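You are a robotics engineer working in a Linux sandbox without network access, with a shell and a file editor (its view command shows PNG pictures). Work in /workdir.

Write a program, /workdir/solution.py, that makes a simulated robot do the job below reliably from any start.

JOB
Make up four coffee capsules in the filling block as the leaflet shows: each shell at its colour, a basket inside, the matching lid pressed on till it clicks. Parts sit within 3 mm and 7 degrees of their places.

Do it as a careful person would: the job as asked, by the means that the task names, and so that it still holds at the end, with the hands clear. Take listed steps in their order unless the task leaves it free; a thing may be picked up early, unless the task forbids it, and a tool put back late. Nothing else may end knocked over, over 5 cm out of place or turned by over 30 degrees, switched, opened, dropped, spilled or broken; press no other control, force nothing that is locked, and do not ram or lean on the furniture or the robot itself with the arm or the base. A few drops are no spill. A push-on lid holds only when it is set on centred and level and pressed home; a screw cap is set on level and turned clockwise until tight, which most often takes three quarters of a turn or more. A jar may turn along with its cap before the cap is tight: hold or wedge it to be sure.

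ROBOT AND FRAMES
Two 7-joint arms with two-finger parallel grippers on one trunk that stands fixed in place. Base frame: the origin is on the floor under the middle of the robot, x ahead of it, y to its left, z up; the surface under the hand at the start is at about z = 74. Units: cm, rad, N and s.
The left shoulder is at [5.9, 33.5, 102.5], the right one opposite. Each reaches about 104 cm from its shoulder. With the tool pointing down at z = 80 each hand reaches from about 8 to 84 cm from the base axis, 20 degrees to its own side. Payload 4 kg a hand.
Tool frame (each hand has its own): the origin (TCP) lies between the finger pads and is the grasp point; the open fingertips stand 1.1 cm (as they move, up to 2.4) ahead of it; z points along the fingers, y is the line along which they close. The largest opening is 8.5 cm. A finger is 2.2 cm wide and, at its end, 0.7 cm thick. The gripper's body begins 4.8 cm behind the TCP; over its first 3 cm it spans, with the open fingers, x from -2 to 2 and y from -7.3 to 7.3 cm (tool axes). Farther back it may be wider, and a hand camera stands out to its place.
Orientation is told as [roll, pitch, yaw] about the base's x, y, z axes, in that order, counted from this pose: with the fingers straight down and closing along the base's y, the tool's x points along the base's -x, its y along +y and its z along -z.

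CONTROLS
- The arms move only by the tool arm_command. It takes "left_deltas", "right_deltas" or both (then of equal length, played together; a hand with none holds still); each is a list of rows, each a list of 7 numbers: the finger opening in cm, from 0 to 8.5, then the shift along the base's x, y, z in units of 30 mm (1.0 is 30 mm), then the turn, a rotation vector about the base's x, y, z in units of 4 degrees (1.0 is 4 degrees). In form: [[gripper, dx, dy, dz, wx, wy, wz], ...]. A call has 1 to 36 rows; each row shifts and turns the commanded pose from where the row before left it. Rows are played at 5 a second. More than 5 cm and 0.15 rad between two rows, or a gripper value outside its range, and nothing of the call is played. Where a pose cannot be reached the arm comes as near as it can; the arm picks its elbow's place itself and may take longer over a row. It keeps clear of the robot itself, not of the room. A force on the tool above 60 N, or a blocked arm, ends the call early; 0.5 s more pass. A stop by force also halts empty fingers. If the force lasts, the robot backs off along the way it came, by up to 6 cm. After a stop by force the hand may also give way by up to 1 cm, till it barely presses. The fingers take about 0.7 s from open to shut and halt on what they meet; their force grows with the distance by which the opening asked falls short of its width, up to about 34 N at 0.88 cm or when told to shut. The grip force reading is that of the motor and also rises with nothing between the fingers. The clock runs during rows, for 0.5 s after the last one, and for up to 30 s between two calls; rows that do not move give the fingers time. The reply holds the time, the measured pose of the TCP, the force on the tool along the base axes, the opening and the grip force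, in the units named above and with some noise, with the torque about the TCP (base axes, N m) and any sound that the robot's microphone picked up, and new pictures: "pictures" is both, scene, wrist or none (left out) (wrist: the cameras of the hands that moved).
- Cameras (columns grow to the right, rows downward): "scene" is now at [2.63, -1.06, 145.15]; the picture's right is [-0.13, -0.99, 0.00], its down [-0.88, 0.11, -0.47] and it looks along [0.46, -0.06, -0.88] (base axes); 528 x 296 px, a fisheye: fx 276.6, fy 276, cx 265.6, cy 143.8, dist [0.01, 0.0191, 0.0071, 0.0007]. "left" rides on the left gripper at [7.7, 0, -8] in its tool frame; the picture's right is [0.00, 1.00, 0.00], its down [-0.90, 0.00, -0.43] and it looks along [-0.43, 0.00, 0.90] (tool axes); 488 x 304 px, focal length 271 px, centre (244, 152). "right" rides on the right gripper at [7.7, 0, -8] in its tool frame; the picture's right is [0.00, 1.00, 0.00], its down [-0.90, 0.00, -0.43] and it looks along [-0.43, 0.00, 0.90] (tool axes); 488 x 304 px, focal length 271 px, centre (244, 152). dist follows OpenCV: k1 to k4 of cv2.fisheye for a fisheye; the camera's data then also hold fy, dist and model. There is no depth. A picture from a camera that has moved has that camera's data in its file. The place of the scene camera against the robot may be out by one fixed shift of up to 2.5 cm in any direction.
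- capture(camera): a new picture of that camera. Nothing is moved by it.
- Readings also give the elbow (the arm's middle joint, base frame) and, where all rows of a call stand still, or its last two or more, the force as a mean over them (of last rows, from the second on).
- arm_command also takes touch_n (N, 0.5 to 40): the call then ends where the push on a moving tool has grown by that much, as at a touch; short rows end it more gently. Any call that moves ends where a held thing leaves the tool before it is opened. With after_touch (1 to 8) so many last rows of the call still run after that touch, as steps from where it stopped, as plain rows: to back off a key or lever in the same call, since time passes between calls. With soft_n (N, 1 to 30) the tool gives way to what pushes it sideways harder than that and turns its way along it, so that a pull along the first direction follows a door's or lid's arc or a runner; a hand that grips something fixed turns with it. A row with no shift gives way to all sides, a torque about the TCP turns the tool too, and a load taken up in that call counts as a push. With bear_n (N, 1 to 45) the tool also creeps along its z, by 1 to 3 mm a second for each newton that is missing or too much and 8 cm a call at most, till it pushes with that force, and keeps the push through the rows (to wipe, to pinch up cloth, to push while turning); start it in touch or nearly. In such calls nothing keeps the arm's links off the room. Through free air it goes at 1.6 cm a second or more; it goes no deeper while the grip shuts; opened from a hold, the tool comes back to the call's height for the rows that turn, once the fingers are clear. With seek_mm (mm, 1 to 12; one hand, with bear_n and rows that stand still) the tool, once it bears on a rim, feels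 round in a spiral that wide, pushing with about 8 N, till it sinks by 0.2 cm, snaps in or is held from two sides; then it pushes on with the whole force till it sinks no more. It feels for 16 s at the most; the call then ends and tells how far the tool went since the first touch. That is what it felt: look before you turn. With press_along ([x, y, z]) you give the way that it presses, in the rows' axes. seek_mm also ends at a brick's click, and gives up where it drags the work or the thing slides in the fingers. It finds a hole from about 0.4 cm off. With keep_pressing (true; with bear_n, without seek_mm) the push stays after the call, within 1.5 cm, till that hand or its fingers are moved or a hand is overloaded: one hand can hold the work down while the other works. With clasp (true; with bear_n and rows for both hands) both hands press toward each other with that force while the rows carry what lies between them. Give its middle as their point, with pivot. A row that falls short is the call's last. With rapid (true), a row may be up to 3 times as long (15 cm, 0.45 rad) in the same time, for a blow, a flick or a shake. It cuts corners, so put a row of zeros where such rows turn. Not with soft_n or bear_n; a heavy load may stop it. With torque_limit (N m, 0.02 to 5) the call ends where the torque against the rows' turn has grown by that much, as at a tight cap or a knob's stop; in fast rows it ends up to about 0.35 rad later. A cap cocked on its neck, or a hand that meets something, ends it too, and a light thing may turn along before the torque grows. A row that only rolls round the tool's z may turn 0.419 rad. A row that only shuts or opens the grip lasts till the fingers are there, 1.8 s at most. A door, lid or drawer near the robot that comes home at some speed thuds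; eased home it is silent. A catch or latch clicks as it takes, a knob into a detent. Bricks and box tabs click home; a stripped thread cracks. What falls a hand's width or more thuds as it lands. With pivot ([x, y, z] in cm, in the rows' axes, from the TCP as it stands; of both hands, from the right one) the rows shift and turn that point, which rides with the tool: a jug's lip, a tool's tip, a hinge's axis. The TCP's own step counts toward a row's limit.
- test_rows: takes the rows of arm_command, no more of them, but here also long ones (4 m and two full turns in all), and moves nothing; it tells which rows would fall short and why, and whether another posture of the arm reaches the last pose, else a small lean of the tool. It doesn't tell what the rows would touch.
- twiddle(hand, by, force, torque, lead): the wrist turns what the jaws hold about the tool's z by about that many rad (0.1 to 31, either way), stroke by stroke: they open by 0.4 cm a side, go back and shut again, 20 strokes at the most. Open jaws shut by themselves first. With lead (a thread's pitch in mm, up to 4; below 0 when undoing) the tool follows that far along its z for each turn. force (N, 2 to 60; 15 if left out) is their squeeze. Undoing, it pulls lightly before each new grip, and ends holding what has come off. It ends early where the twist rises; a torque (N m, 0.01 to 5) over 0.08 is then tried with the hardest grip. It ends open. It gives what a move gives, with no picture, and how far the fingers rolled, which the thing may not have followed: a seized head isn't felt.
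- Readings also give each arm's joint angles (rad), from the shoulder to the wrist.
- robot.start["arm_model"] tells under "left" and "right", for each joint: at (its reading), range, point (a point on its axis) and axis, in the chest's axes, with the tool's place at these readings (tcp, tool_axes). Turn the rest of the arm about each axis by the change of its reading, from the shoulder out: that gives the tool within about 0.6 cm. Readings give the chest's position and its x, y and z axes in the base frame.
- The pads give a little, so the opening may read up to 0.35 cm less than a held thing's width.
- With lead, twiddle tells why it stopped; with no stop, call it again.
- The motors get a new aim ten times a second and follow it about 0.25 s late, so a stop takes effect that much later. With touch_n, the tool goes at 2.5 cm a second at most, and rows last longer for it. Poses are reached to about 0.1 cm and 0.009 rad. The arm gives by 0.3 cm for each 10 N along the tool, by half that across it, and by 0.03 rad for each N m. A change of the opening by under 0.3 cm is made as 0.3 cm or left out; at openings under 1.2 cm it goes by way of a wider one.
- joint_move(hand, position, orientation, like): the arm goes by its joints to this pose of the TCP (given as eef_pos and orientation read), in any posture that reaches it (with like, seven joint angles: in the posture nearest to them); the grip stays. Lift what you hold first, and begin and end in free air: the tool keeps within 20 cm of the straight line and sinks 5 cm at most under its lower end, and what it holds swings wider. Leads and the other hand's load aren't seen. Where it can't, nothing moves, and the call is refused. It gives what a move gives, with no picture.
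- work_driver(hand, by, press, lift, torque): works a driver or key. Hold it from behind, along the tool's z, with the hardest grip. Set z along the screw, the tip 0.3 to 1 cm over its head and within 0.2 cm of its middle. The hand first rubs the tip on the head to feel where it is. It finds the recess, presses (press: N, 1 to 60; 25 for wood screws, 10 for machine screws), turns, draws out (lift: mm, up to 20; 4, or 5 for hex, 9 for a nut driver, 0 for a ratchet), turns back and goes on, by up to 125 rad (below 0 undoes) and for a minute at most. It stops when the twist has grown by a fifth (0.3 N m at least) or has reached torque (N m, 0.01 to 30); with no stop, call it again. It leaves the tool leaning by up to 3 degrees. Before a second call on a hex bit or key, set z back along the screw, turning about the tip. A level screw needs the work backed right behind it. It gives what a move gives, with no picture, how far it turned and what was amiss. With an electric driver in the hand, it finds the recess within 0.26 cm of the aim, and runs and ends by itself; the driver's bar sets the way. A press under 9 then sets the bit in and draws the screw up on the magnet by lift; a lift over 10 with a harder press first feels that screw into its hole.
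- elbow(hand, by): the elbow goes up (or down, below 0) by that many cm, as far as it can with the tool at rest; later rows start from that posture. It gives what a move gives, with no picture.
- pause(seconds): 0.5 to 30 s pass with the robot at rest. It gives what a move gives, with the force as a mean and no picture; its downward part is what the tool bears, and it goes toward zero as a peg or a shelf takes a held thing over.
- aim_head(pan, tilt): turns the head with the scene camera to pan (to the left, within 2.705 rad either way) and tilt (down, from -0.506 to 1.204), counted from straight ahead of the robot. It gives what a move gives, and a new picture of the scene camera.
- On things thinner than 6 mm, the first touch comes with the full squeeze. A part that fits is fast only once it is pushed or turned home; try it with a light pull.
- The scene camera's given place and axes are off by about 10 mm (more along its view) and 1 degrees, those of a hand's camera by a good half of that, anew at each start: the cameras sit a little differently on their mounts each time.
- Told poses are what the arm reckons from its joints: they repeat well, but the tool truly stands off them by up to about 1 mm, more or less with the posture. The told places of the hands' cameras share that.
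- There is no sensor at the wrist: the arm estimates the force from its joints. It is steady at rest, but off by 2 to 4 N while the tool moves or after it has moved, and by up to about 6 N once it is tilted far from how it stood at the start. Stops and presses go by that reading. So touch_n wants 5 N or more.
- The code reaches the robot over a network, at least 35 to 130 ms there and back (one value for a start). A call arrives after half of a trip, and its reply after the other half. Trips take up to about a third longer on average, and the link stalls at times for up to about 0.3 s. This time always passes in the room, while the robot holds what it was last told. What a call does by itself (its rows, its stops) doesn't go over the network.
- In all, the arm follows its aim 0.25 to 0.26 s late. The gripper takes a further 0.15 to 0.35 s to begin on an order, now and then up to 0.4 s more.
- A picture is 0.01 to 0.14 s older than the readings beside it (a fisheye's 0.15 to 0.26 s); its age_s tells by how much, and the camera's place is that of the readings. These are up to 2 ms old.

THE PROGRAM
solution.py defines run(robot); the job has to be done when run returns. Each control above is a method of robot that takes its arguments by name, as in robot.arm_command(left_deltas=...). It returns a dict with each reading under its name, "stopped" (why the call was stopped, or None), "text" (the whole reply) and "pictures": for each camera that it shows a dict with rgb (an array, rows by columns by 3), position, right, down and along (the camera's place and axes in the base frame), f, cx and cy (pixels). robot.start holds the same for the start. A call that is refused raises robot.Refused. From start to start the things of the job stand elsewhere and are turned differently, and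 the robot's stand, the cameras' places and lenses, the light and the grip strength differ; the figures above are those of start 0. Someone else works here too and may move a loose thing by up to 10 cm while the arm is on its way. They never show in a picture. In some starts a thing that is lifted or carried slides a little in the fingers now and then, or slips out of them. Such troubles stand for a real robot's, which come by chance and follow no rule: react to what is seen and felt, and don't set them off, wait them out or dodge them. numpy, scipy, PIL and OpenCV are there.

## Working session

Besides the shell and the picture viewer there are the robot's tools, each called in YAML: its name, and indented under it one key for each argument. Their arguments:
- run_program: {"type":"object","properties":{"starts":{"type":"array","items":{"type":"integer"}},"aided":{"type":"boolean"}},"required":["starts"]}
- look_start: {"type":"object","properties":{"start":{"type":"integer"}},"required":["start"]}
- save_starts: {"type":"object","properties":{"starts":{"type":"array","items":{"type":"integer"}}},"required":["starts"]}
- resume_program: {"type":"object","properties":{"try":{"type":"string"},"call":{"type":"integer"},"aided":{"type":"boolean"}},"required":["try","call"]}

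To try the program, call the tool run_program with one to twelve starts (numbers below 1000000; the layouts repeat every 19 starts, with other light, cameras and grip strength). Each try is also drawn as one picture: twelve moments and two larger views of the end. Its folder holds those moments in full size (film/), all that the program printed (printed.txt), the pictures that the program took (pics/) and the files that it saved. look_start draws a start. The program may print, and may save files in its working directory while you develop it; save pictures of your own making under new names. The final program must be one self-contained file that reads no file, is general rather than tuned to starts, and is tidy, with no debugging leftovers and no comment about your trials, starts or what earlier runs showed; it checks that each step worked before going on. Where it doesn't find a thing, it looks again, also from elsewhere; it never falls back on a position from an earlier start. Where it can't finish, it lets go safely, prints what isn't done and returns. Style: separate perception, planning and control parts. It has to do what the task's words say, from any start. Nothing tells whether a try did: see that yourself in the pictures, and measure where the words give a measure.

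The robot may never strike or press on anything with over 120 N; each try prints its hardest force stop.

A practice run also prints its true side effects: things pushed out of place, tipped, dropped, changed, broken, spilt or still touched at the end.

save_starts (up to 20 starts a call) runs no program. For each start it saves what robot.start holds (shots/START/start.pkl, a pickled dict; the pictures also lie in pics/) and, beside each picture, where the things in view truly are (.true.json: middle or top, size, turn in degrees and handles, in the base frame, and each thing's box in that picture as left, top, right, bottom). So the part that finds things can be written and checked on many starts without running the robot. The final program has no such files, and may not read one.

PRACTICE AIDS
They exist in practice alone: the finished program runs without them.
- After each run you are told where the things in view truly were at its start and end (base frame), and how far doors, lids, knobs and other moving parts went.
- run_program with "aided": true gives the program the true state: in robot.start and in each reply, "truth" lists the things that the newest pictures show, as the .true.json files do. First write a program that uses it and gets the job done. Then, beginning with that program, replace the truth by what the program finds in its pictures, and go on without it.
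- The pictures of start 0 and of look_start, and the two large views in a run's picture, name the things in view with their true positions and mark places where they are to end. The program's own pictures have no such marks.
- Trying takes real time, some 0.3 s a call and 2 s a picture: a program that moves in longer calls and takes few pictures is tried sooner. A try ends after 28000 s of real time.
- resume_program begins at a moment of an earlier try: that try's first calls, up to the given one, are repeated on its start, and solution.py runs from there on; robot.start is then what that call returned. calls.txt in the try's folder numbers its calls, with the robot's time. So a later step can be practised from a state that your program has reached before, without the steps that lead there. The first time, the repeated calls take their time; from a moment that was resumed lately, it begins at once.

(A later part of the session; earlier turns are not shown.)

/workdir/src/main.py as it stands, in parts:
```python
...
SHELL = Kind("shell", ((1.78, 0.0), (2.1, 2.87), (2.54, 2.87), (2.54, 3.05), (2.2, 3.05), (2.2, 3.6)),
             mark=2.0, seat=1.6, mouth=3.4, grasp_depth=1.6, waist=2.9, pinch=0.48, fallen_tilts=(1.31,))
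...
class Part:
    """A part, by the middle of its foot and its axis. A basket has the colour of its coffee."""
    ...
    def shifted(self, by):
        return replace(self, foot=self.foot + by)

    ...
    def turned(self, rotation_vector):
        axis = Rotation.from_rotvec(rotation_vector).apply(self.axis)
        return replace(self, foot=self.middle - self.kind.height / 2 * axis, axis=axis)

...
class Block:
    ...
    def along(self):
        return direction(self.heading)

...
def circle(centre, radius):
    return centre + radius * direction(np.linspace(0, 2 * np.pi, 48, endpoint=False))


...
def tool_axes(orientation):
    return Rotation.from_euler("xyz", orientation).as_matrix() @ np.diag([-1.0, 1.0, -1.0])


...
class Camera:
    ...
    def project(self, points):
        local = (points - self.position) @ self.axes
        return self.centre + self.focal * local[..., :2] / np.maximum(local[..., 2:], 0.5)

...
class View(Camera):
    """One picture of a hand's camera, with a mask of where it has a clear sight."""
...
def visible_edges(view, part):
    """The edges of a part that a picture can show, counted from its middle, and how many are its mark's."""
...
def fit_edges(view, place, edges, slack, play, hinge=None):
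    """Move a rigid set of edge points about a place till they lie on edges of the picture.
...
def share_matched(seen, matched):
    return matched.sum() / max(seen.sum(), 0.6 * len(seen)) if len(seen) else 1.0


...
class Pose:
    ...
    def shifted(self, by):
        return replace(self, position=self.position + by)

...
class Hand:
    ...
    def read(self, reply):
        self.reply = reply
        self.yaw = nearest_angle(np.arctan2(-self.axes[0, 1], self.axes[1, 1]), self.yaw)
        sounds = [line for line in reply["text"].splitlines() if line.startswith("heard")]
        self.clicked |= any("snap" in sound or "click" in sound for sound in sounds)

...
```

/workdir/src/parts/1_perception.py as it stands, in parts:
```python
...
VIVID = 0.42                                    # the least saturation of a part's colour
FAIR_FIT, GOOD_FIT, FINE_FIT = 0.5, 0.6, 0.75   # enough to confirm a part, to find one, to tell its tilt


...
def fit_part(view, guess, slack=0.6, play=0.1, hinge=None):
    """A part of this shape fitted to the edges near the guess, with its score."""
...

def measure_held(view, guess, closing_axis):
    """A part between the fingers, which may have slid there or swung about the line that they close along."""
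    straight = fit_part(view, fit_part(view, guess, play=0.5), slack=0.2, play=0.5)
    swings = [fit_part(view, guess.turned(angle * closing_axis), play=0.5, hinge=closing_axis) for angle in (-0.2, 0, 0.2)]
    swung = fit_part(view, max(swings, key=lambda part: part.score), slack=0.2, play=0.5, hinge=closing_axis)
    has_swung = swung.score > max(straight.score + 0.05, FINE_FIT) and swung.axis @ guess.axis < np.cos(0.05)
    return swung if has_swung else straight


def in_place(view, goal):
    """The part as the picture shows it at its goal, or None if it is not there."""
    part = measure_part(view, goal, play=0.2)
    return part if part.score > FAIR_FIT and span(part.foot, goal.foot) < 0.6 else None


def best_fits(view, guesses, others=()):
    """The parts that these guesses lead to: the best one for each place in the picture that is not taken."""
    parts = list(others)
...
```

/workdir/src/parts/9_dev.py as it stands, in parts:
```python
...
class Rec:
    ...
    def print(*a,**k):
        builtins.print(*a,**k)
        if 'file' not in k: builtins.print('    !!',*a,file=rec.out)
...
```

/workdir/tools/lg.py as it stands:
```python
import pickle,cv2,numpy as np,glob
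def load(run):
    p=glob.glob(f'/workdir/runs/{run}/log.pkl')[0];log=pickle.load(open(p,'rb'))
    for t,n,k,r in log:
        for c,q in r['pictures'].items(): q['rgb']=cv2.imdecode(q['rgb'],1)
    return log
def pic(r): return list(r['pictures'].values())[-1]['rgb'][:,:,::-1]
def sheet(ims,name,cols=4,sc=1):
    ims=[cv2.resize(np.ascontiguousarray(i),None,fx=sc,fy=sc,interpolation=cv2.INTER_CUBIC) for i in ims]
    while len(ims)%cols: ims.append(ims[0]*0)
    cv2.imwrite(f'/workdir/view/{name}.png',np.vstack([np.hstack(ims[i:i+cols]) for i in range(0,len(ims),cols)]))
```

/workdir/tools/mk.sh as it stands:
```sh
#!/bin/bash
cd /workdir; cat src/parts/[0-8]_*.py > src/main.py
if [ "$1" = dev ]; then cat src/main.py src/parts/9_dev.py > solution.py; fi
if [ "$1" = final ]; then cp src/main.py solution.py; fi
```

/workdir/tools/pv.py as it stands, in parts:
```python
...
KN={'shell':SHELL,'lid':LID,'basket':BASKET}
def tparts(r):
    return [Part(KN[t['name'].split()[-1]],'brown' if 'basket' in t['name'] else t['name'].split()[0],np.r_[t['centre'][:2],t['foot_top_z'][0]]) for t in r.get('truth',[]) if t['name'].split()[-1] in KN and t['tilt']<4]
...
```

```bash
cd /workdir && cat runs/016_start6/printed.txt; awk '/green lid/{f=1} /blue lid/{f=0} f' runs/016_start6/trace.txt | grep -v "^    P" | cut -c1-200 | tail -32; grep -E "^    L .* lid|snap" runs/016_start6/trace.txt | cut -c1-200
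```

```text
all four capsules are made up
calls 345 sim 546.8 cpu 34
290 465.3 green lid pick/go l [45.84, 6.26, 78.89] [-0.005, 0.002, -0.1] F [-1.0, 0.9, 0.4] gap 6.51 0.0  
291 466.1 green lid pick/still_there/look l [45.85, 6.27, 78.92] [-0.005, 0.002, -0.097] F [-1.0, 1.0, 0.3] gap 6.51 0.0  
    M still_there lid score 0.97 moved [ 0.02  0.   -0.  ] tilt 0.0 err [ 0.01 -0.11 -0.  ] 0
292 468.5 green lid pick/lower/lower l [45.91, 6.18, 76.37] [0.005, -0.003, -0.098] F [-0.5, 0.6, 1.0] gap 6.51 0.0  
    L -0.15 None
293 469.3 green lid pick/still_there/look l [45.95, 6.19, 76.42] [0.005, -0.003, -0.098] F [-0.4, 0.5, 0.9] gap 6.51 0.2  
    M still_there lid score 0.96 moved [ 0.01 -0.01  0.01] tilt 0.0 err [ 0.01 -0.12  0.01] 0
294 471.1 green lid pick/grip/set_opening l [45.98, 6.18, 76.44] [0.005, -0.003, -0.098] F [-0.4, 0.5, 1.2] gap 5.08 43.9  
295 472.9 green lid put/carry/go l [45.92, 6.15, 83.98] [-0.004, -0.007, -0.098] F [-1.3, -0.3, -1.3] gap 5.08 43.7  
296 475.3 green lid put/carry/go l [49.18, 16.15, 83.86] [0.0, 0.002, 0.112] F [-1.2, 0.3, -1.0] gap 5.08 43.8  
297 477.1 green lid put/carry/go l [56.9, 16.64, 83.82] [0.0, 0.0, 0.185] F [-2.3, 0.8, -0.2] gap 5.08 43.7  
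298 477.9 green lid put/line_up/look l [56.87, 16.67, 83.87] [0.0, -0.001, 0.185] F [-2.5, 0.9, 0.1] gap 5.08 44.0  
    M held lid score 0.98 moved [-0.01 -0.12  0.03] tilt 0.3 err [-0.01 -0.17  0.07] 0
299 478.9 green lid put/line_up/go l [56.78, 16.78, 83.22] [0.0, -0.002, 0.176] F [-1.4, 1.0, 0.1] gap 5.08 43.6  
300 479.7 green lid put/line_up/look l [56.8, 16.78, 83.26] [0.0, -0.002, 0.176] F [-1.4, 0.9, 0.2] gap 5.08 43.9  
    M held lid score 0.98 moved [-0.01  0.01 -0.05] tilt 0.3 err [ 0.01 -0.14  0.  ] 0
301 482.0 green lid put/lower/lower l [56.83, 16.91, 81.19] [0.0, -0.007, 0.184] F [-1.6, 0.1, 2.9] gap 5.08 43.9  
    L 0.07 lid
302 483.6 green lid put/release/set_opening l [56.82, 16.91, 81.1] [0.002, -0.007, 0.184] F [-1.3, 0.0, 0.6] gap 6.09 0.0  ['heard: snap']
303 484.6 green lid travel/rise/go l [56.78, 16.95, 86.01] [0.0, -0.007, 0.185] F [-2.4, 2.3, -1.5] gap 6.09 0.0  
304 485.9 green lid look_at_pocket/travel/go l [56.75, 16.63, 85.99] [0.0, 0.001, 0.176] F [-1.8, 2.4, -1.3] gap 6.47 0.1  
305 486.6 green lid look_at_pocket/look/look l [56.75, 16.64, 86.0] [0.0, 0.001, 0.176] F [-1.7, 2.6, -1.2] gap 6.47 0.1  
    M in_place lid score 0.97 moved [0.05 0.03 0.03] tilt 0.0 err [ 0.09 -0.17 -0.1 ] 0
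306 489.2 green lid press/set_opening l [56.75, 16.64, 86.0] [0.0, 0.001, 0.176] F [-1.7, 2.4, -1.2] gap 0.0 28.0  
307 490.0 green lid press/go l [56.83, 16.67, 84.06] [0.0, 0.002, 0.185] F [-1.4, 2.6, -0.1] gap 0.0 28.3  
308 491.4 green lid press l [56.84, 16.77, 83.09] [0.0, 0.0, 0.183] F [-1.8, 2.4, 3.2] gap 0.0 33.6  
309 493.6 green lid press/press_down l [56.88, 16.64, 83.0] [-0.002, -0.009, 0.185] F [-7.2, 5.6, 29.5] gap 0.0 34.1  
310 494.3 green lid travel/rise/go l [56.78, 16.78, 84.09] [0.0, -0.002, 0.185] F [-1.0, 1.9, -2.2] gap 0.0 28.4  
311 495.1 green lid travel/rise/go l [56.86, 16.66, 86.12] [0.0, -0.011, 0.183] F [-1.6, 1.9, -3.0] gap 0.0 28.2  
312 496.4 green lid look_at_pocket/travel/go l [56.78, 16.72, 85.93] [-0.001, 0.002, 0.176] F [-1.3, 1.2, -2.6] gap 6.51 0.1  
313 497.2 green lid look_at_pocket/look/look l [56.77, 16.71, 85.93] [-0.001, 0.002, 0.176] F [-1.4, 1.1, -2.7] gap 6.51 0.0  
    M in_place lid score 0.98 moved [ 0.16 -0.08  0.05] tilt 0.0 err [ 0.1  -0.18 -0.09] 0
    L 0.06 lid
248 400.1 red lid press/press_down r [57.87, 1.89, 82.88] [0.004, -0.009, 0.094] F [-2.5, -5.0, 30.1] gap 0.0 34.1  ['heard: snap']
    L 0.09 lid
279 445.4 yellow lid press/press_down r [57.28, 9.36, 82.88] [0.005, -0.007, 0.192] F [-4.4, -6.0, 29.7] gap 0.0 33.3  ['heard: snap']
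    L 0.07 lid
302 483.6 green lid put/release/set_opening l [56.82, 16.91, 81.1] [0.002, -0.007, 0.184] F [-1.3, 0.0, 0.6] gap 6.09 0.0  ['heard: snap']
    L 0.09 lid
339 539.9 blue lid press/press_down l [56.72, 24.38, 83.08] [-0.009, -0.204, 0.721] F [-8.4, 3.2, 29.1] gap 0.0 33.9  ['heard: snap']
```

View /workdir/runs/016_start6/film.png

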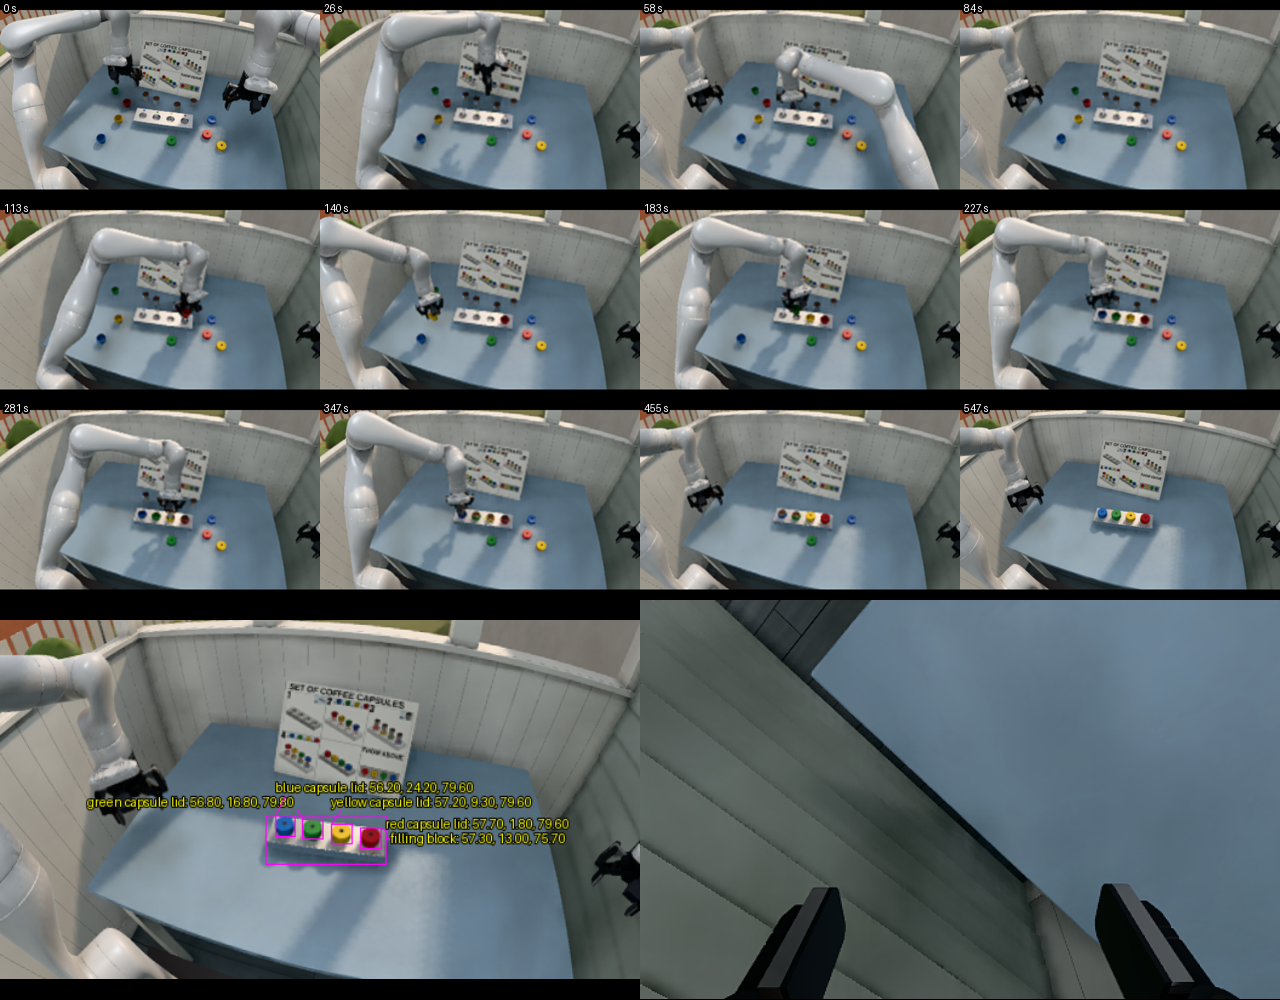

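```bash
cd /workdir && ls runs/016_start6 && cat > tools/sm.py <<'E'
import sys,glob,re,pickle,numpy as np
for d in sorted(glob.glob(f'/workdir/runs/{sys.argv[1]}_*')):
    T=open(d+'/trace.txt').read().split('\n');L={}
    for l in T:
        m=re.match(r'    L (\S+) (\S+)',l)
        if m:L.setdefault(m[2],[]).append(float(m[1]))
    sc=[float(l.split()[4]) for l in T if l.startswith('    M') and 'err' in l]
    print(d.split('/')[-1],{k:(min(v),max(v)) for k,v in L.items()},'minscore',min(sc,default=0),'snaps',[l.split()[4].split('/')[-1][:5] for l in T if 'snap' in l],[l[l.index('heard'):][:30] for l in T if 'heard' in l and 'snap' not in l])
E
python tools/sm.py 016
```

```text
calls.txt
film
film.png
log.pkl
pics
printed.txt
solution.py
trace.txt
016_start6 {'None': (-0.15, 0.01), 'shell': (-0.08, 0.01), 'basket': (-0.04, 0.0), 'lid': (0.06, 0.09)} minscore 0.8 snaps ['press', 'press', 'set_o', 'press'] []
```

run_program:
  starts: [22,27,30,34,47,0]
  aided: true

```text
start 22: the program ran to its end; ended at 571 s after 347 calls; force stops 0; side effects: none; picture: runs/017_start22/film.png
truly, at the start (base frame, cm): filling block middle [56.8, 8.6, 75.7], turned -92.0 degrees; red capsule shell middle [59.5, 32.6, 75.8], turned 69.0 degrees; filled coffee basket middle [70.5, 26.2, 76.2], turned 39.0 degrees; yellow capsule shell middle [41.8, 19.6, 75.8], turned 152.0 degrees; filled coffee basket middle [67.8, 15.7, 76.2], turned 148.0 degrees; green capsule shell middle [71.1, 36.5, 75.8], turned -76.0 degrees; filled coffee basket middle [67.1, 8.6, 76.2], turned -68.0 degrees; blue capsule shell middle [59.7, 41.9, 75.8], turned -126.0 degrees; filled coffee basket middle [68.2, -2.1, 76.2], turned -111.0 degrees; red capsule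 lid middle [58.7, -22.1, 75.0], turned -90.0 degrees; yellow capsule lid middle [54.2, -32.4, 75.0], turned -114.0 degrees; green capsule lid middle [48.8, -14.6, 75.0], turned 54.0 degrees; blue capsule lid middle [69.1, -12.8, 75.0], turned -98.0 degrees
truly, at the end (base frame, cm): filling block middle [56.8, 8.6, 75.7], turned -92.0 degrees; filled coffee basket middle [56.8, -2.7, 78.0], turned 10.0 degrees; yellow capsule shell middle [57.3, 12.3, 77.4], turned 174.0 degrees; green capsule shell middle [57.0, 4.8, 77.4], turned -70.0 degrees; filled coffee basket middle [57.4, 12.3, 78.0], turned -69.0 degrees; blue capsule shell middle [56.8, -2.7, 77.4], turned -132.0 degrees; filled coffee basket middle [56.9, 4.7, 78.0], turned -101.0 degrees; red capsule lid middle [57.5, 19.9, 79.6], turned -79.0 degrees; yellow capsule lid middle [57.3, 12.3, 79.6], turned -68.0 degrees; green capsule lid middle [57.0, 4.8, 79.6], turned 60.0 degrees; blue capsule lid middle [56.8, -2.7, 79.6], turned -84.0 degrees
all four capsules are made up
calls 348 sim 571.2 cpu 35

start 27: the program ran to its end; ended at 541 s after 348 calls; force stops 0; side effects: none; picture: runs/017_start27/film.png
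truly, at the start (base frame, cm): filling block middle [52.9, -0.6, 75.7], turned -89.0 degrees; red capsule shell middle [65.4, 14.6, 75.8], turned 44.0 degrees; filled coffee basket middle [68.4, 6.1, 76.2], turned -94.0 degrees; yellow capsule shell middle [37.2, 10.5, 75.8], turned 168.0 degrees; filled coffee basket middle [68.4, -2.3, 76.2], turned -44.0 degrees; green capsule shell middle [46.6, 20.7, 75.8], turned -110.0 degrees; filled coffee basket middle [61.9, 3.7, 76.2], turned -172.0 degrees; blue capsule shell middle [59.5, 31.5, 75.8], turned 169.0 degrees; filled coffee basket middle [65.5, -13.4, 76.2], turned -24.0 degrees; red capsule lid middle [39.1, -35.3, 75.0], turned -97.0 degrees; yellow capsule lid middle [58.2, -39.2, 75.0], turned 57.0 degrees; green capsule lid middle [40.9, -23.0, 75.0], turned 23.0 degrees; blue capsule lid middle [53.6, -25.6, 75.0], turned 176.0 degrees
truly, at the end (base frame, cm): filling block middle [52.9, -0.6, 75.7], turned -89.0 degrees; red capsule shell middle [52.9, 10.6, 77.4], turned 65.0 degrees; filled coffee basket middle [53.2, 3.1, 78.0], turned -111.0 degrees; yellow capsule shell middle [53.1, 3.2, 77.4], turned -150.0 degrees; filled coffee basket middle [53.4, -11.9, 78.0], turned -45.0 degrees; green capsule shell middle [53.3, -4.3, 77.4], turned -85.0 degrees; filled coffee basket middle [52.9, 10.6, 78.0], turned -170.0 degrees; blue capsule shell middle [53.5, -11.8, 77.4], turned 179.0 degrees; filled coffee basket middle [53.2, -4.3, 78.0], turned -11.0 degrees; red capsule lid middle [52.9, 10.6, 79.6], turned -56.0 degrees; yellow capsule lid middle [53.1, 3.2, 79.6], turned 96.0 degrees; green capsule lid middle [53.3, -4.3, 79.6], turned 38.0 degrees; blue capsule lid middle [53.5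, -11.8, 79.6], turned -169.0 degrees
basket of the yellow capsule: it has moved
all four capsules are made up
calls 349 sim 540.9 cpu 38

start 30: the program ran to its end; ended at 573 s after 361 calls; force stops 0; side effects: none; picture: runs/017_start30/film.png
truly, at the start (base frame, cm): filling block middle [49.5, 7.9, 75.7], turned -93.0 degrees; red capsule shell middle [45.7, 30.0, 75.8], turned 36.0 degrees; filled coffee basket middle [69.1, 25.4, 76.2], turned 11.0 degrees; yellow capsule shell middle [29.8, 15.1, 75.8], turned -158.0 degrees; filled coffee basket middle [66.7, 18.2, 76.2], turned -27.0 degrees; green capsule shell middle [62.0, 32.5, 75.8], turned -161.0 degrees; filled coffee basket middle [60.3, 17.8, 76.2], turned 81.0 degrees; blue capsule shell middle [56.5, 48.8, 75.8], turned -47.0 degrees; filled coffee basket middle [65.7, 6.1, 76.2], turned 37.0 degrees; red capsule lid middle [31.3, -21.8, 75.0], turned 154.0 degrees; yellow capsule lid middle [62.9, -25.8, 75.0], turned 123.0 degrees; green capsule lid middle [26.0, -2.0, 75.0], turned -96.0 degrees; blue capsule lid middle [63.1, -14.3, 75.0], turned -104.0 degrees; leaflet middle [84.6, 10.9, 87.3], turned -94.0 degrees
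truly, at the end (base frame, cm): filling block middle [49.5, 7.9, 75.7], turned -93.0 degrees; red capsule shell middle [50.4, 19.1, 77.4], turned 42.0 degrees; filled coffee basket middle [49.2, -3.5, 78.0], turned -23.0 degrees; yellow capsule shell middle [50.0, 11.7, 77.4], turned -113.0 degrees; green capsule shell middle [49.6, 4.0, 77.4], turned -160.0 degrees; blue capsule shell middle [49.2, -3.4, 77.4], turned -59.0 degrees; red capsule lid middle [50.4, 19.1, 79.6], turned 179.0 degrees; yellow capsule lid middle [50.0, 11.7, 79.6], turned 172.0 degrees; green capsule lid middle [49.6, 4.0, 79.6], turned -63.0 degrees; blue capsule lid middle [49.2, -3.4, 79.6], turned -93.0 degrees
all four capsules are made up
calls 362 sim 573.4 cpu 40

start 34: the program ran to its end; ended at 579 s after 362 calls; force stops 0; side effects: none; picture: runs/017_start34/film.png
truly, at the start (base frame, cm): filling block middle [58.2, -3.7, 75.7], turned -75.0 degrees; red capsule shell middle [72.7, 24.4, 75.8], turned -19.0 degrees; filled coffee basket middle [74.7, 5.7, 76.2], turned -58.0 degrees; yellow capsule shell middle [42.1, 19.7, 75.8], turned -76.0 degrees; filled coffee basket middle [76.9, -3.6, 76.2], turned -83.0 degrees; green capsule shell middle [63.3, 33.0, 75.8], turned 100.0 degrees; filled coffee basket middle [74.9, -11.3, 76.2], turned 122.0 degrees; blue capsule shell middle [59.8, 23.7, 75.8], turned 25.0 degrees; filled coffee basket middle [72.7, -18.9, 76.2], turned -154.0 degrees; red capsule lid middle [45.0, -29.0, 75.0], turned 15.0 degrees; yellow capsule lid middle [70.4, -38.1, 75.0], turned -86.0 degrees; green capsule lid middle [58.6, -30.9, 75.0], turned 55.0 degrees; blue capsule lid middle [67.1, -28.7, 75.0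], turned -83.0 degrees
truly, at the end (base frame, cm): filling block middle [58.2, -3.7, 75.7], turned -75.0 degrees; red capsule shell middle [55.5, 7.2, 77.4], turned -5.0 degrees; filled coffee basket middle [55.5, 7.1, 78.0], turned -68.0 degrees; yellow capsule shell middle [57.4, -0.1, 77.4], turned -97.0 degrees; filled coffee basket middle [57.3, 0.0, 78.0], turned -94.0 degrees; green capsule shell middle [59.4, -7.3, 77.4], turned 55.0 degrees; filled coffee basket middle [59.3, -7.3, 78.0], turned 130.0 degrees; blue capsule shell middle [61.4, -14.6, 77.4], turned -11.0 degrees; filled coffee basket middle [61.5, -14.6, 78.0], turned -148.0 degrees; red capsule lid middle [55.5, 7.2, 79.6], turned 47.0 degrees; yellow capsule lid middle [57.4, -0.1, 79.6], turned -44.0 degrees; green capsule lid middle [59.4, -7.3, 79.6], turned 72.0 degrees; blue capsule lid middle [61.4, -14.6, 79.6], turned -68.0 degrees
basket of the yellow capsule: it has moved
all four capsules are made up
calls 363 sim 578.9 cpu 41

start 47: the program ran to its end; ended at 667 s after 411 calls; force stops 0; side effects: none; picture: runs/017_start47/film.png
truly, at the start (base frame, cm): filling block middle [54.2, -5.4, 75.7], turned -87.0 degrees; red capsule shell middle [68.3, 15.8, 75.8], turned -28.0 degrees; filled coffee basket middle [76.3, 5.1, 76.2], turned 32.0 degrees; yellow capsule shell middle [39.4, 6.8, 75.8], turned -154.0 degrees; filled coffee basket middle [74.4, -2.4, 76.2], turned 17.0 degrees; green capsule shell middle [56.1, 32.8, 75.8], turned -69.0 degrees; filled coffee basket middle [64.7, -17.7, 76.2], turned 143.0 degrees; blue capsule shell middle [43.5, 25.7, 75.8], turned -110.0 degrees; filled coffee basket middle [74.7, -9.0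, 76.2], turned -2.0 degrees; red capsule lid middle [51.5, -41.5, 75.0], turned 42.0 degrees; yellow capsule lid middle [73.0, -27.9, 75.0], turned 99.0 degrees; green capsule lid middle [60.5, -34.4, 75.0], turned 0.0 degrees; blue capsule lid middle [74.0, -17.4, 75.0], turned -41.0 degrees
truly, at the end (base frame, cm): filling block middle [54.2, -5.4, 75.7], turned -87.0 degrees; red capsule shell middle [53.8, 5.8, 77.4], turned -5.0 degrees; filled coffee basket middle [54.8, -9.1, 78.0], turned 14.0 degrees; yellow capsule shell middle [54.3, -1.6, 77.4], turned -108.0 degrees; filled coffee basket middle [53.9, 5.8, 78.0], turned 25.0 degrees; green capsule shell middle [54.8, -9.1, 77.4], turned -69.0 degrees; filled coffee basket middle [54.4, -1.6, 78.0], turned 157.0 degrees; blue capsule shell middle [55.2, -16.6, 77.4], turned -157.0 degrees; filled coffee basket middle [55.2, -16.6, 78.0], turned -91.0 degrees; red capsule lid middle [53.8, 5.8, 79.6], turned 90.0 degrees; yellow capsule lid middle [54.3, -1.6, 79.8], turned 128.0 degrees; green capsule lid middle [54.8, -9.1, 79.8], turned 28.0 degrees; blue capsule lid middle [55.2, -16.6, 79.6], turned -58.0 degrees
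basket of the green capsule: it has moved
basket of the green capsule: the basket is not between the fingers
basket of the blue capsule: the basket is not between the fingers
lid of the yellow capsule: the lid is not between the fingers
all four capsules are made up
calls 412 sim 666.8 cpu 50

start 0: the program ran to its end; ended at 543 s after 339 calls; force stops 0; side effects: none; picture: runs/017_start0/film.png
truly, at the start (base frame, cm): filling block middle [53.6, 1.9, 75.7], turned -91.0 degrees; red capsule shell middle [67.4, 27.6, 75.8], turned -67.0 degrees; filled coffee basket middle [70.4, 11.2, 76.2], turned -30.0 degrees; yellow capsule shell middle [56.2, 26.1, 75.8], turned -11.0 degrees; filled coffee basket middle [63.5, 1.9, 76.2], turned 45.0 degrees; green capsule shell middle [56.1, 37.7, 75.8], turned -93.0 degrees; filled coffee basket middle [72.8, -2.4, 76.2], turned -63.0 degrees; blue capsule shell middle [37.5, 24.2, 75.8], turned 18.0 degrees; filled coffee basket middle [70.2, -14.5, 76.2], turned -112.0 degrees; red capsule lid middle [53.6, -27.8, 75.0], turned 85.0 degrees; yellow capsule lid middle [64.7, -33.1, 75.0], turned 121.0 degrees; green capsule lid middle [37.8, -19.7, 75.0], turned -91.0 degrees; blue capsule lid middle [67.3, -22.3, 75.0], turned -48.0 degrees
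truly, at the end (base frame, cm): filling block middle [53.6, 1.9, 75.7], turned -91.0 degrees; red capsule shell middle [54.2, 13.0, 77.4], turned -60.0 degrees; filled coffee basket middle [54.1, 5.7, 78.0], turned -42.0 degrees; yellow capsule shell middle [54.0, 5.7, 77.4], turned 1.0 degrees; filled coffee basket middle [54.1, 13.0, 78.0], turned 50.0 degrees; green capsule shell middle [53.9, -1.9, 77.4], turned -94.0 degrees; filled coffee basket middle [53.8, -1.9, 78.0], turned -53.0 degrees; blue capsule shell middle [53.7, -9.4, 77.4], turned 39.0 degrees; filled coffee basket middle [53.7, -9.4, 78.0], turned -101.0 degrees; red capsule lid middle [54.2, 13.0, 79.6], turned 128.0 degrees; yellow capsule lid middle [54.0, 5.7, 79.8], turned 148.0 degrees; green capsule lid middle [53.9, -1.9, 79.6], turned -81.0 degrees; blue capsule lid middle [53.7, -9.4, 79.8], turned -32.0 degrees
all four capsules are made up
calls 340 sim 543.3 cpu 33
```

```bash
cd /workdir && python tools/sm.py 017 && cat > /tmp/a.py <<'E'
import pickle,glob,numpy as np
for d in sorted(glob.glob('/workdir/runs/01[67]_*')):
    L=pickle.load(open(d+'/log.pkl','rb'));out={}
    for i,(t,n,k,r) in enumerate(L):
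        if ' lid ' in t:
            c=t.split()[0];o=out.setdefault(c,[]);side='left' if 'left_deltas' in k else 'right'
            if 'put/lower' in t:o.append('Fz%.0f%s'%(r[side+'_contact_force'][2]-L[i-1][3][side+'_contact_force'][2],'S' if r['stopped'] else ''))
            if 'snap' in r['text']:o.append('snap@'+t.split('/')[-1][:5])
            if 'look_at_pocket/look' in t and o:
                x=[x for x in r['truth'] if x['name']==c+' capsule lid'];o.append(x and (x[0]['foot_top_z'],x[0]['tilt']))
    print(d[-8:],*[str(v).replace("'","").replace(' ','') for v in out.values()])
E
python /tmp/a.py
```

```text
017_start0 {'None': (-0.13, 0.01), 'shell': (0.01, 0.03), 'basket': (-0.02, 0.04), 'lid': (0.04, 0.09)} minscore 0.79 snaps ['press', 'set_o', 'press', 'set_o'] []
017_start22 {'None': (-0.1, 0.04), 'shell': (-0.05, 0.0), 'basket': (-0.03, 0.02), 'lid': (0.08, 0.14)} minscore 0.75 snaps ['press', 'press', 'press', 'press'] []
017_start27 {'None': (-0.07, 0.04), 'shell': (-0.08, 0.01), 'basket': (-0.02, 0.05), 'lid': (0.04, 0.1)} minscore 0.77 snaps ['press', 'press', 'press', 'press'] []
017_start30 {'None': (-0.09, 0.04), 'shell': (-0.1, 0.01), 'basket': (-0.04, 0.02), 'lid': (0.09, 0.17)} minscore 0.77 snaps ['press', 'press', 'press', 'press'] []
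017_start34 {'None': (-0.13, 0.06), 'shell': (0.04, 1.22), 'basket': (-0.03, 0.04), 'lid': (0.07, 0.1)} minscore 0.72 snaps ['press', 'press', 'press', 'press'] []
017_start47 {'None': (-0.1, 0.03), 'shell': (-0.02, 0.02), 'basket': (-0.04, 0.02), 'lid': (0.07, 0.13)} minscore 0.75 snaps ['press', 'set_o', 'set_o', 'press'] []
6_start6 [Fz1,([78.8,80.7],0),snap@press,([78.7,80.6],0)] [Fz3,([78.8,80.7],0),snap@press,([78.7,80.6],0)] [Fz3,snap@set_o,([78.8,80.7],0),([78.8,80.7],0)] [Fz2,([78.8,80.7],0),snap@press,([78.7,80.6],0)]
7_start0 [Fz0,([78.8,80.7],0),snap@press,([78.7,80.6],0)] [Fz2,snap@set_o,([78.8,80.7],0),([78.8,80.7],0)] [Fz3,([78.8,80.7],0),snap@press,([78.7,80.6],0)] [Fz3,snap@set_o,([78.8,80.7],0),([78.8,80.7],0)]
_start22 [Fz2,([78.8,80.7],0),snap@press,([78.7,80.6],0)] [Fz3,([78.8,80.7],0),snap@press,([78.7,80.6],0)] [Fz1,([78.8,80.7],0),snap@press,([78.7,80.6],0)] [Fz2,([78.8,80.7],0),snap@press,([78.7,80.6],0)]
_start27 [Fz1,([78.8,80.7],0),snap@press,([78.7,80.6],0)] [Fz2,([78.8,80.7],0),snap@press,([78.7,80.6],0)] [Fz2,([78.8,80.7],0),snap@press,([78.7,80.6],0)] [Fz1,([78.8,80.7],0),snap@press,([78.7,80.6],0)]
_start30 [Fz4,([78.8,80.7],0),snap@press,([78.7,80.6],0)] [Fz0S,([78.8,80.7],0),snap@press,([78.7,80.6],0)] [Fz1,([78.8,80.7],0),snap@press,([78.7,80.6],0)] [Fz2,([78.8,80.7],0),snap@press,([78.7,80.6],0)]
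_start34 [Fz4,([78.8,80.7],0),snap@press,([78.7,80.6],0)] [Fz0,([78.8,80.7],0),snap@press,([78.7,80.6],0)] [Fz3,([78.8,80.7],0),snap@press,([78.7,80.6],0)] [Fz3S,([78.8,80.7],0),snap@press,([78.7,80.6],0)]
_start47 [Fz2,([78.8,80.7],0),snap@press,([78.7,80.6],0)] [Fz2,snap@set_o,([78.8,80.7],0),([78.8,80.7],0)] [Fz2,snap@set_o,([78.8,80.7],0),([78.8,80.7],0)] [Fz4,([78.8,80.7],0),snap@press,([78.7,80.6],0)]
```

```bash
cd /workdir && grep -B14 -A12 "L 1.22" runs/017_start34/trace.txt | grep -v "^    P" | cut -c1-175; grep "^    C" runs/017_start34/trace.txt; grep -h "M in_place shell" runs/017_start34/trace.txt | grep err
```

```text
    M still_there shell score 0.86 moved [ 0.04  0.01 -0.02] tilt 0.0 err [ 0.13 -0.1  -0.04] 0
122 206.6 blue shell pick/grip/set_opening l [59.69, 23.55, 78.09] [-0.005, -0.099, 0.321] F [-0.5, -0.3, 0.1] gap 4.93 13.1  
123 208.4 blue shell put/carry/go l [59.67, 23.5, 85.64] [0.004, -0.101, 0.321] F [-0.9, -0.9, -0.8] gap 4.93 12.8  
124 211.9 blue shell put/carry/go l [60.36, 4.42, 85.53] [-0.004, -0.098, -0.051] F [-0.4, 0.1, 1.0] gap 4.93 12.7  
125 215.7 blue shell put/carry/go l [61.16, -14.56, 85.65] [0.0, -0.107, -0.419] F [0.5, -0.7, -0.7] gap 4.93 13.2  
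126 216.4 blue shell put/line_up/look l [61.16, -14.57, 85.62] [-0.002, -0.098, -0.417] F [-0.4, 0.0, -0.3] gap 4.93 13.4  
    M held shell score 0.78 moved [ 0.15 -0.16 -0.08] tilt 0.2 err [ 0.13 -0.13 -0.09] 0
127 217.7 blue shell put/line_up/go l [60.97, -14.35, 82.17] [-0.002, -0.098, -0.417] F [0.2, -1.8, -0.3] gap 4.93 13.2  
128 218.5 blue shell put/line_up/look l [60.95, -14.38, 82.23] [-0.004, -0.098, -0.417] F [0.2, -2.2, -0.6] gap 4.93 12.7  
    M held shell score 0.76 moved [ 0.13 -0.03 -0.14] tilt 0.1 err [ 0.24 -0.18 -0.22] 0
129 219.3 blue shell put/line_up/go l [60.79, -14.31, 82.28] [0.002, -0.105, -0.41] F [0.9, -1.5, -1.2] gap 4.93 13.0  
130 220.1 blue shell put/line_up/look l [60.82, -14.28, 82.35] [0.0, -0.105, -0.41] F [0.3, -1.5, -1.2] gap 4.93 13.3  
    M held shell score 0.79 moved [-0.03 -0.03  0.  ] tilt 0.4 err [ 0.31 -0.2  -0.29] 1
131 222.4 blue shell put/lower/lower l [60.93, -14.32, 81.16] [0.004, -0.106, -0.414] F [1.5, -1.5, -0.2] gap 4.93 12.5 stopped in row 8 (left hand): the force on the tool cha
    L 1.22 shell
132 223.1 blue shell put/go l [60.67, -14.31, 82.31] [-0.003, -0.091, -0.422] F [-1.2, -0.9, -2.0] gap 4.93 13.3  
133 223.9 blue shell put/line_up/look l [60.7, -14.3, 82.34] [-0.002, -0.093, -0.42] F [-1.3, -0.7, -1.2] gap 4.93 12.7  
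    M held shell score 0.72 moved [0.   0.05 0.1 ] tilt 0.4 err [ 0.25 -0.07 -0.21] 3
134 224.8 blue shell put/line_up/go l [60.85, -14.3, 82.27] [-0.001, -0.093, -0.413] F [-1.0, -0.5, -1.1] gap 4.93 12.7  
135 225.6 blue shell put/line_up/look l [60.85, -14.3, 82.27] [-0.001, -0.093, -0.413] F [-1.1, -0.4, -1.2] gap 4.93 12.4  
    M held shell score 0.73 moved [-0.02 -0.04  0.02] tilt 0.4 err [ 0.19 -0.1  -0.16] 3
136 228.0 blue shell put/lower/lower l [60.96, -14.34, 79.86] [0.002, -0.103, -0.412] F [2.8, -1.4, 0.6] gap 4.87 12.0  
    L 0.04 shell
137 229.6 blue shell put/release/set_opening l [60.85, -14.31, 79.85] [0.002, -0.103, -0.412] F [0.3, -0.6, -0.4] gap 6.11 0.0  
138 230.8 blue shell travel/rise/go l [60.81, -14.34, 86.0] [0.002, -0.103, -0.412] F [-0.3, -0.6, -0.6] gap 6.11 0.1  
139 232.0 blue shell look_at_pocket/travel/go l [61.15, -14.5, 85.93] [-0.002, -0.096, -0.421] F [-0.6, 0.0, -0.4] gap 6.51 0.0  
140 232.8 blue shell look_at_pocket/look/look l [61.15, -14.51, 85.96] [-0.002, -0.096, -0.421] F [-0.6, 0.0, -0.3] gap 6.51 0.0  
    C [4, 2, 2, 4, 3, 4, 3] [ 0.33 -0.6   0.72] [-0.42  0.41 -0.42] [58.28 -3.86 77.4 ] -74.9 0.19
    C [4, 3, 3, 3, 3, 4, 3] [-0.22 -0.02 -0.51] [ 0.19 -0.25  0.99] [58.1  -3.81 77.4 ] -75.0 0.12
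    M in_place shell score 0.96 moved [0.17 0.03 0.01] tilt 0.0 err [ 0.14 -0.15  0.01] 0
    M in_place shell score 0.92 moved [ 0.11 -0.    0.03] tilt 0.0 err [ 0.02 -0.12  0.03] 0
    M in_place shell score 0.93 moved [ 0.19 -0.01  0.  ] tilt 0.0 err [ 0.06 -0.06  0.  ] 0
    M in_place shell score 0.90 moved [ 0.22 -0.07  0.02] tilt 0.0 err [ 0.02 -0.07  0.02] 0
    M in_place shell score 0.98 moved [ 0.13  0.02 -0.02] tilt 0.0 err [ 0.1  -0.15 -0.03] 0
    M in_place shell score 0.84 moved [-0.03  0.02 -0.  ] tilt 0.0 err [-0.12 -0.1  -0.01] 0
    M in_place shell score 0.87 moved [ 0.13 -0.02 -0.01] tilt 0.0 err [ 0.05 -0.13 -0.01] 0
    M in_place shell score 0.93 moved [ 0.02  0.01 -0.01] tilt 0.0 err [-0.12 -0.05 -0.01] 0
    M in_place shell score 0.93 moved [ 0.05 -0.01  0.01] tilt 0.0 err [-0.14 -0.01  0.01] 0
```

```bash
cd /workdir && cat > /tmp/a.py <<'E'
import sys;sys.path[:0]=['tools','src']
from pv import *
import glob
ims=[]
for d in sorted(glob.glob('runs/01[67]_*')):
    T=open(d+'/trace.txt').read().split('\n');o={}
    for a,l in zip(T,T[1:]):
        if 'M held shell' in l and 'err' in l:o.setdefault(a.split()[2][0],[]).append(float(l.split('err [')[1].split(']')[0].split()[2]))
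    print(d[-8:],o)
for run,i in(('017_start34',130),('017_start34',126)):
    r=load(run)[i][3];side='left';v=View(r,side,r['dev']['mounts'][side])
    g=[p for p in tparts(r) if p.kind is SHELL and p.colour=='blue'][0].shifted([.05,-.12,0])
    for play in(.5,.05):
        E,n=visible_edges(v,g);sh,_,seen,mt=fit_edges(v,g.middle,E,.6,play);print(sh,share_matched(seen,mt))
        S=3;im=cv2.resize(v.picture['rgb'][:,:,::-1].copy(),None,fx=S,fy=S,interpolation=cv2.INTER_CUBIC);im=(255*(im/255)**.7).astype(np.uint8)
        for q,s_,m_ in zip(v.project(g.middle+sh+E[:,0]),seen,mt):
            if s_:cv2.circle(im,tuple(int(x) for x in np.round(q*S+1)),1,(0,255,0) if m_ else (0,0,255),-1)
        c=(v.project(g.middle)*S).astype(int);im=cv2.copyMakeBorder(im,300,300,300,300,0);ims.append(im[c[1]+300-200:c[1]+300+220,c[0]+300-220:c[0]+300+220])
sheet(ims[:3],'a',3)
E
python /tmp/a.py
```

```text
6_start6 {'r': [-0.06, -0.06], 'y': [-0.07, -0.07, -0.08], 'g': [-0.04, -0.03], 'b': [-0.13, -0.07]}
7_start0 {'r': [-0.1, -0.06], 'y': [-0.12, -0.09], 'g': [-0.09, -0.07], 'b': [-0.13, -0.18]}
_start22 {'r': [-0.04, -0.09], 'y': [-0.1, -0.04], 'g': [-0.05, 0.0], 'b': [-0.03, -0.17]}
_start27 {'r': [-0.05, -0.02], 'y': [-0.08, -0.04], 'g': [-0.04, -0.05], 'b': [-0.08, -0.08]}
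_start30 {'r': [-0.03, -0.04], 'y': [-0.05, -0.03], 'g': [-0.13, -0.1, -0.12, -0.12], 'b': [-0.15, -0.2, -0.18]}
_start34 {'r': [-0.09, -0.11], 'y': [-0.15, -0.16], 'g': [-0.1, -0.19], 'b': [-0.09, -0.22, -0.29, -0.21, -0.16]}
_start47 {'r': [-0.1, -0.11], 'y': [-0.06, -0.05], 'g': [-0.12, -0.11], 'b': [-0.3, -0.4]}
[ 0.24 -0.08 -0.18] 0.7926829268292683
[ 0.11 -0.01 -0.01] 0.7317073170731707
[ 0.11 -0.03 -0.14] 0.7590361445783133
[ 0.01  0.01 -0.01] 0.7160493827160493
```

View /workdir/view/a.png

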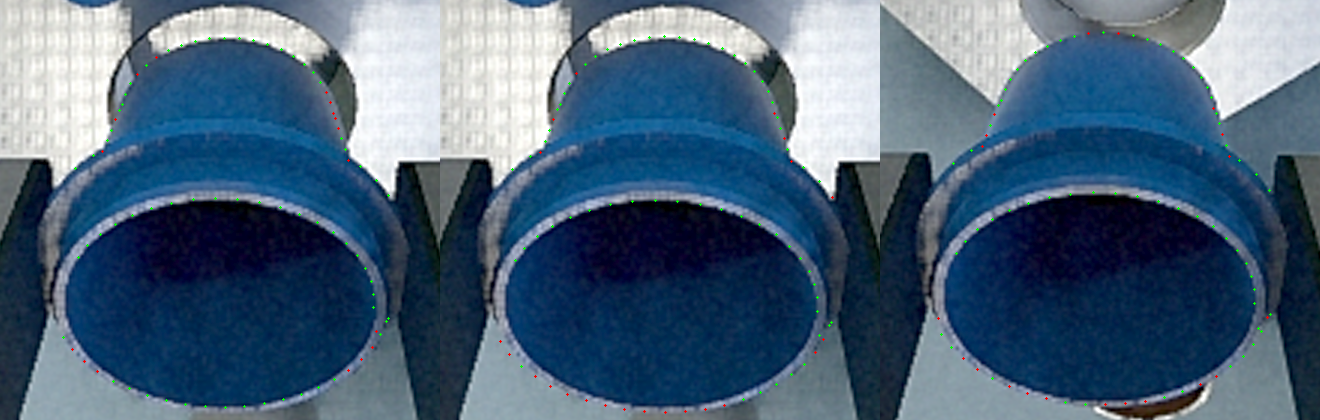

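```bash
cd /workdir && python - <<'E'
p='src/parts/1_perception.py';s=open(p).read()
old=s[s.index('def measure_held('):s.index('def in_place(')]
new='''def measure_held(view, guess, closing_axis):
    """A part between the fingers, which may have slid there or swung about the line that they close along.

    Glints on a rim can look like either, so each has to fit clearly better than the plainer account.
    """
    part = fit_part(view, guess, play=0.05)
    slid = fit_part(view, fit_part(view, guess, play=0.5), slack=0.2, play=0.5)
    if slid.score > min(part.score + 0.12, CLEAN_FIT):
        part = slid
    swings = [fit_part(view, guess.turned(angle * closing_axis), play=0.5, hinge=closing_axis) for angle in (-0.2, 0, 0.2)]
    swung = fit_part(view, max(swings, key=lambda each: each.score), slack=0.2, play=0.5, hinge=closing_axis)
    if swung.score > max(slid.score + 0.05, FINE_FIT) and swung.axis @ guess.axis < np.cos(0.05):
        part = swung
    return part


'''
s=s.replace(old,new)
s=s.replace("FAIR_FIT, GOOD_FIT, FINE_FIT = 0.5, 0.6, 0.75   # enough to confirm a part, to find one, to tell its tilt\n","FAIR_FIT, GOOD_FIT = 0.5, 0.6                   # scores that confirm a part and that find one\nFINE_FIT, CLEAN_FIT = 0.75, 0.9                 # scores that tell its tilt and its height\n")
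open(p,'w').write(s)
E
tools/mk.sh dev; cat > /tmp/a.py <<'E'
import sys;sys.path[:0]=['tools','src']
from pv import *
import glob
from collections import defaultdict
R=defaultdict(list)
for d in sorted(glob.glob('runs/01[67]_*')):
    L=load(d[5:]);ld=None
    for i,(t,n,k,r) in enumerate(L):
        if 'grip' in t: ld=None
        for who,kn,col,foot,sunk,kk,axis in r.get('meas',[]):
            if who=='held':
                side=list(r['pictures'])[-1];v=View(r,side,r['dev']['mounts'][side]);A=tool_axes(r[side+'_orientation']);P=np.array(r[side+'_eef_pos'])
                g=Part(KN[kn],col,foot,axis) if ld is None else Part(KN[kn],col,P+A@ld[0],A@ld[1])
                p=measure_held(v,g,A[:,1]);ld=((p.foot-P)@A,p.axis@A)
                tr=[x for x in r['truth'] if x['name'].endswith(kn) and np.linalg.norm(x['centre']-p.middle)<1.5][0]
                e=p.middle-tr['centre'];R[kn].append([e@A[:,0],e@A[:,1],e[2]])
                if np.abs(e).max()>.2 or tr['tilt']>3 or np.linalg.norm(p.middle-g.middle)>.3:print(d[5:],i,col,kn,round(p.score,2),'err',e,'moved',p.middle-g.middle,tr['tilt'],np.degrees(p.tilt).round(1))
for k in R:print(k,np.mean(R[k],0),np.std(R[k],0))
E
python /tmp/a.py
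```

```text
016_start6 109 green shell 0.81 err [ 0.02 -0.2   0.04] moved [ 0.08 -0.09 -0.01] 1 0.4
017_start22 128 blue shell 0.81 err [ 0.11  0.06 -0.03] moved [ 0.11  0.08 -0.38] 1 0.5
017_start30 218 brown basket 0.9 err [-0.15 -0.08  0.05] moved [-0.04 -0.08 -0.43] 1 0.3
shell [-0.06 -0.04 -0.07] [0.09 0.07 0.05]
basket [ 0.   -0.04  0.  ] [0.07 0.07 0.03]
lid [-0.   -0.05 -0.02] [0.07 0.04 0.04]
```

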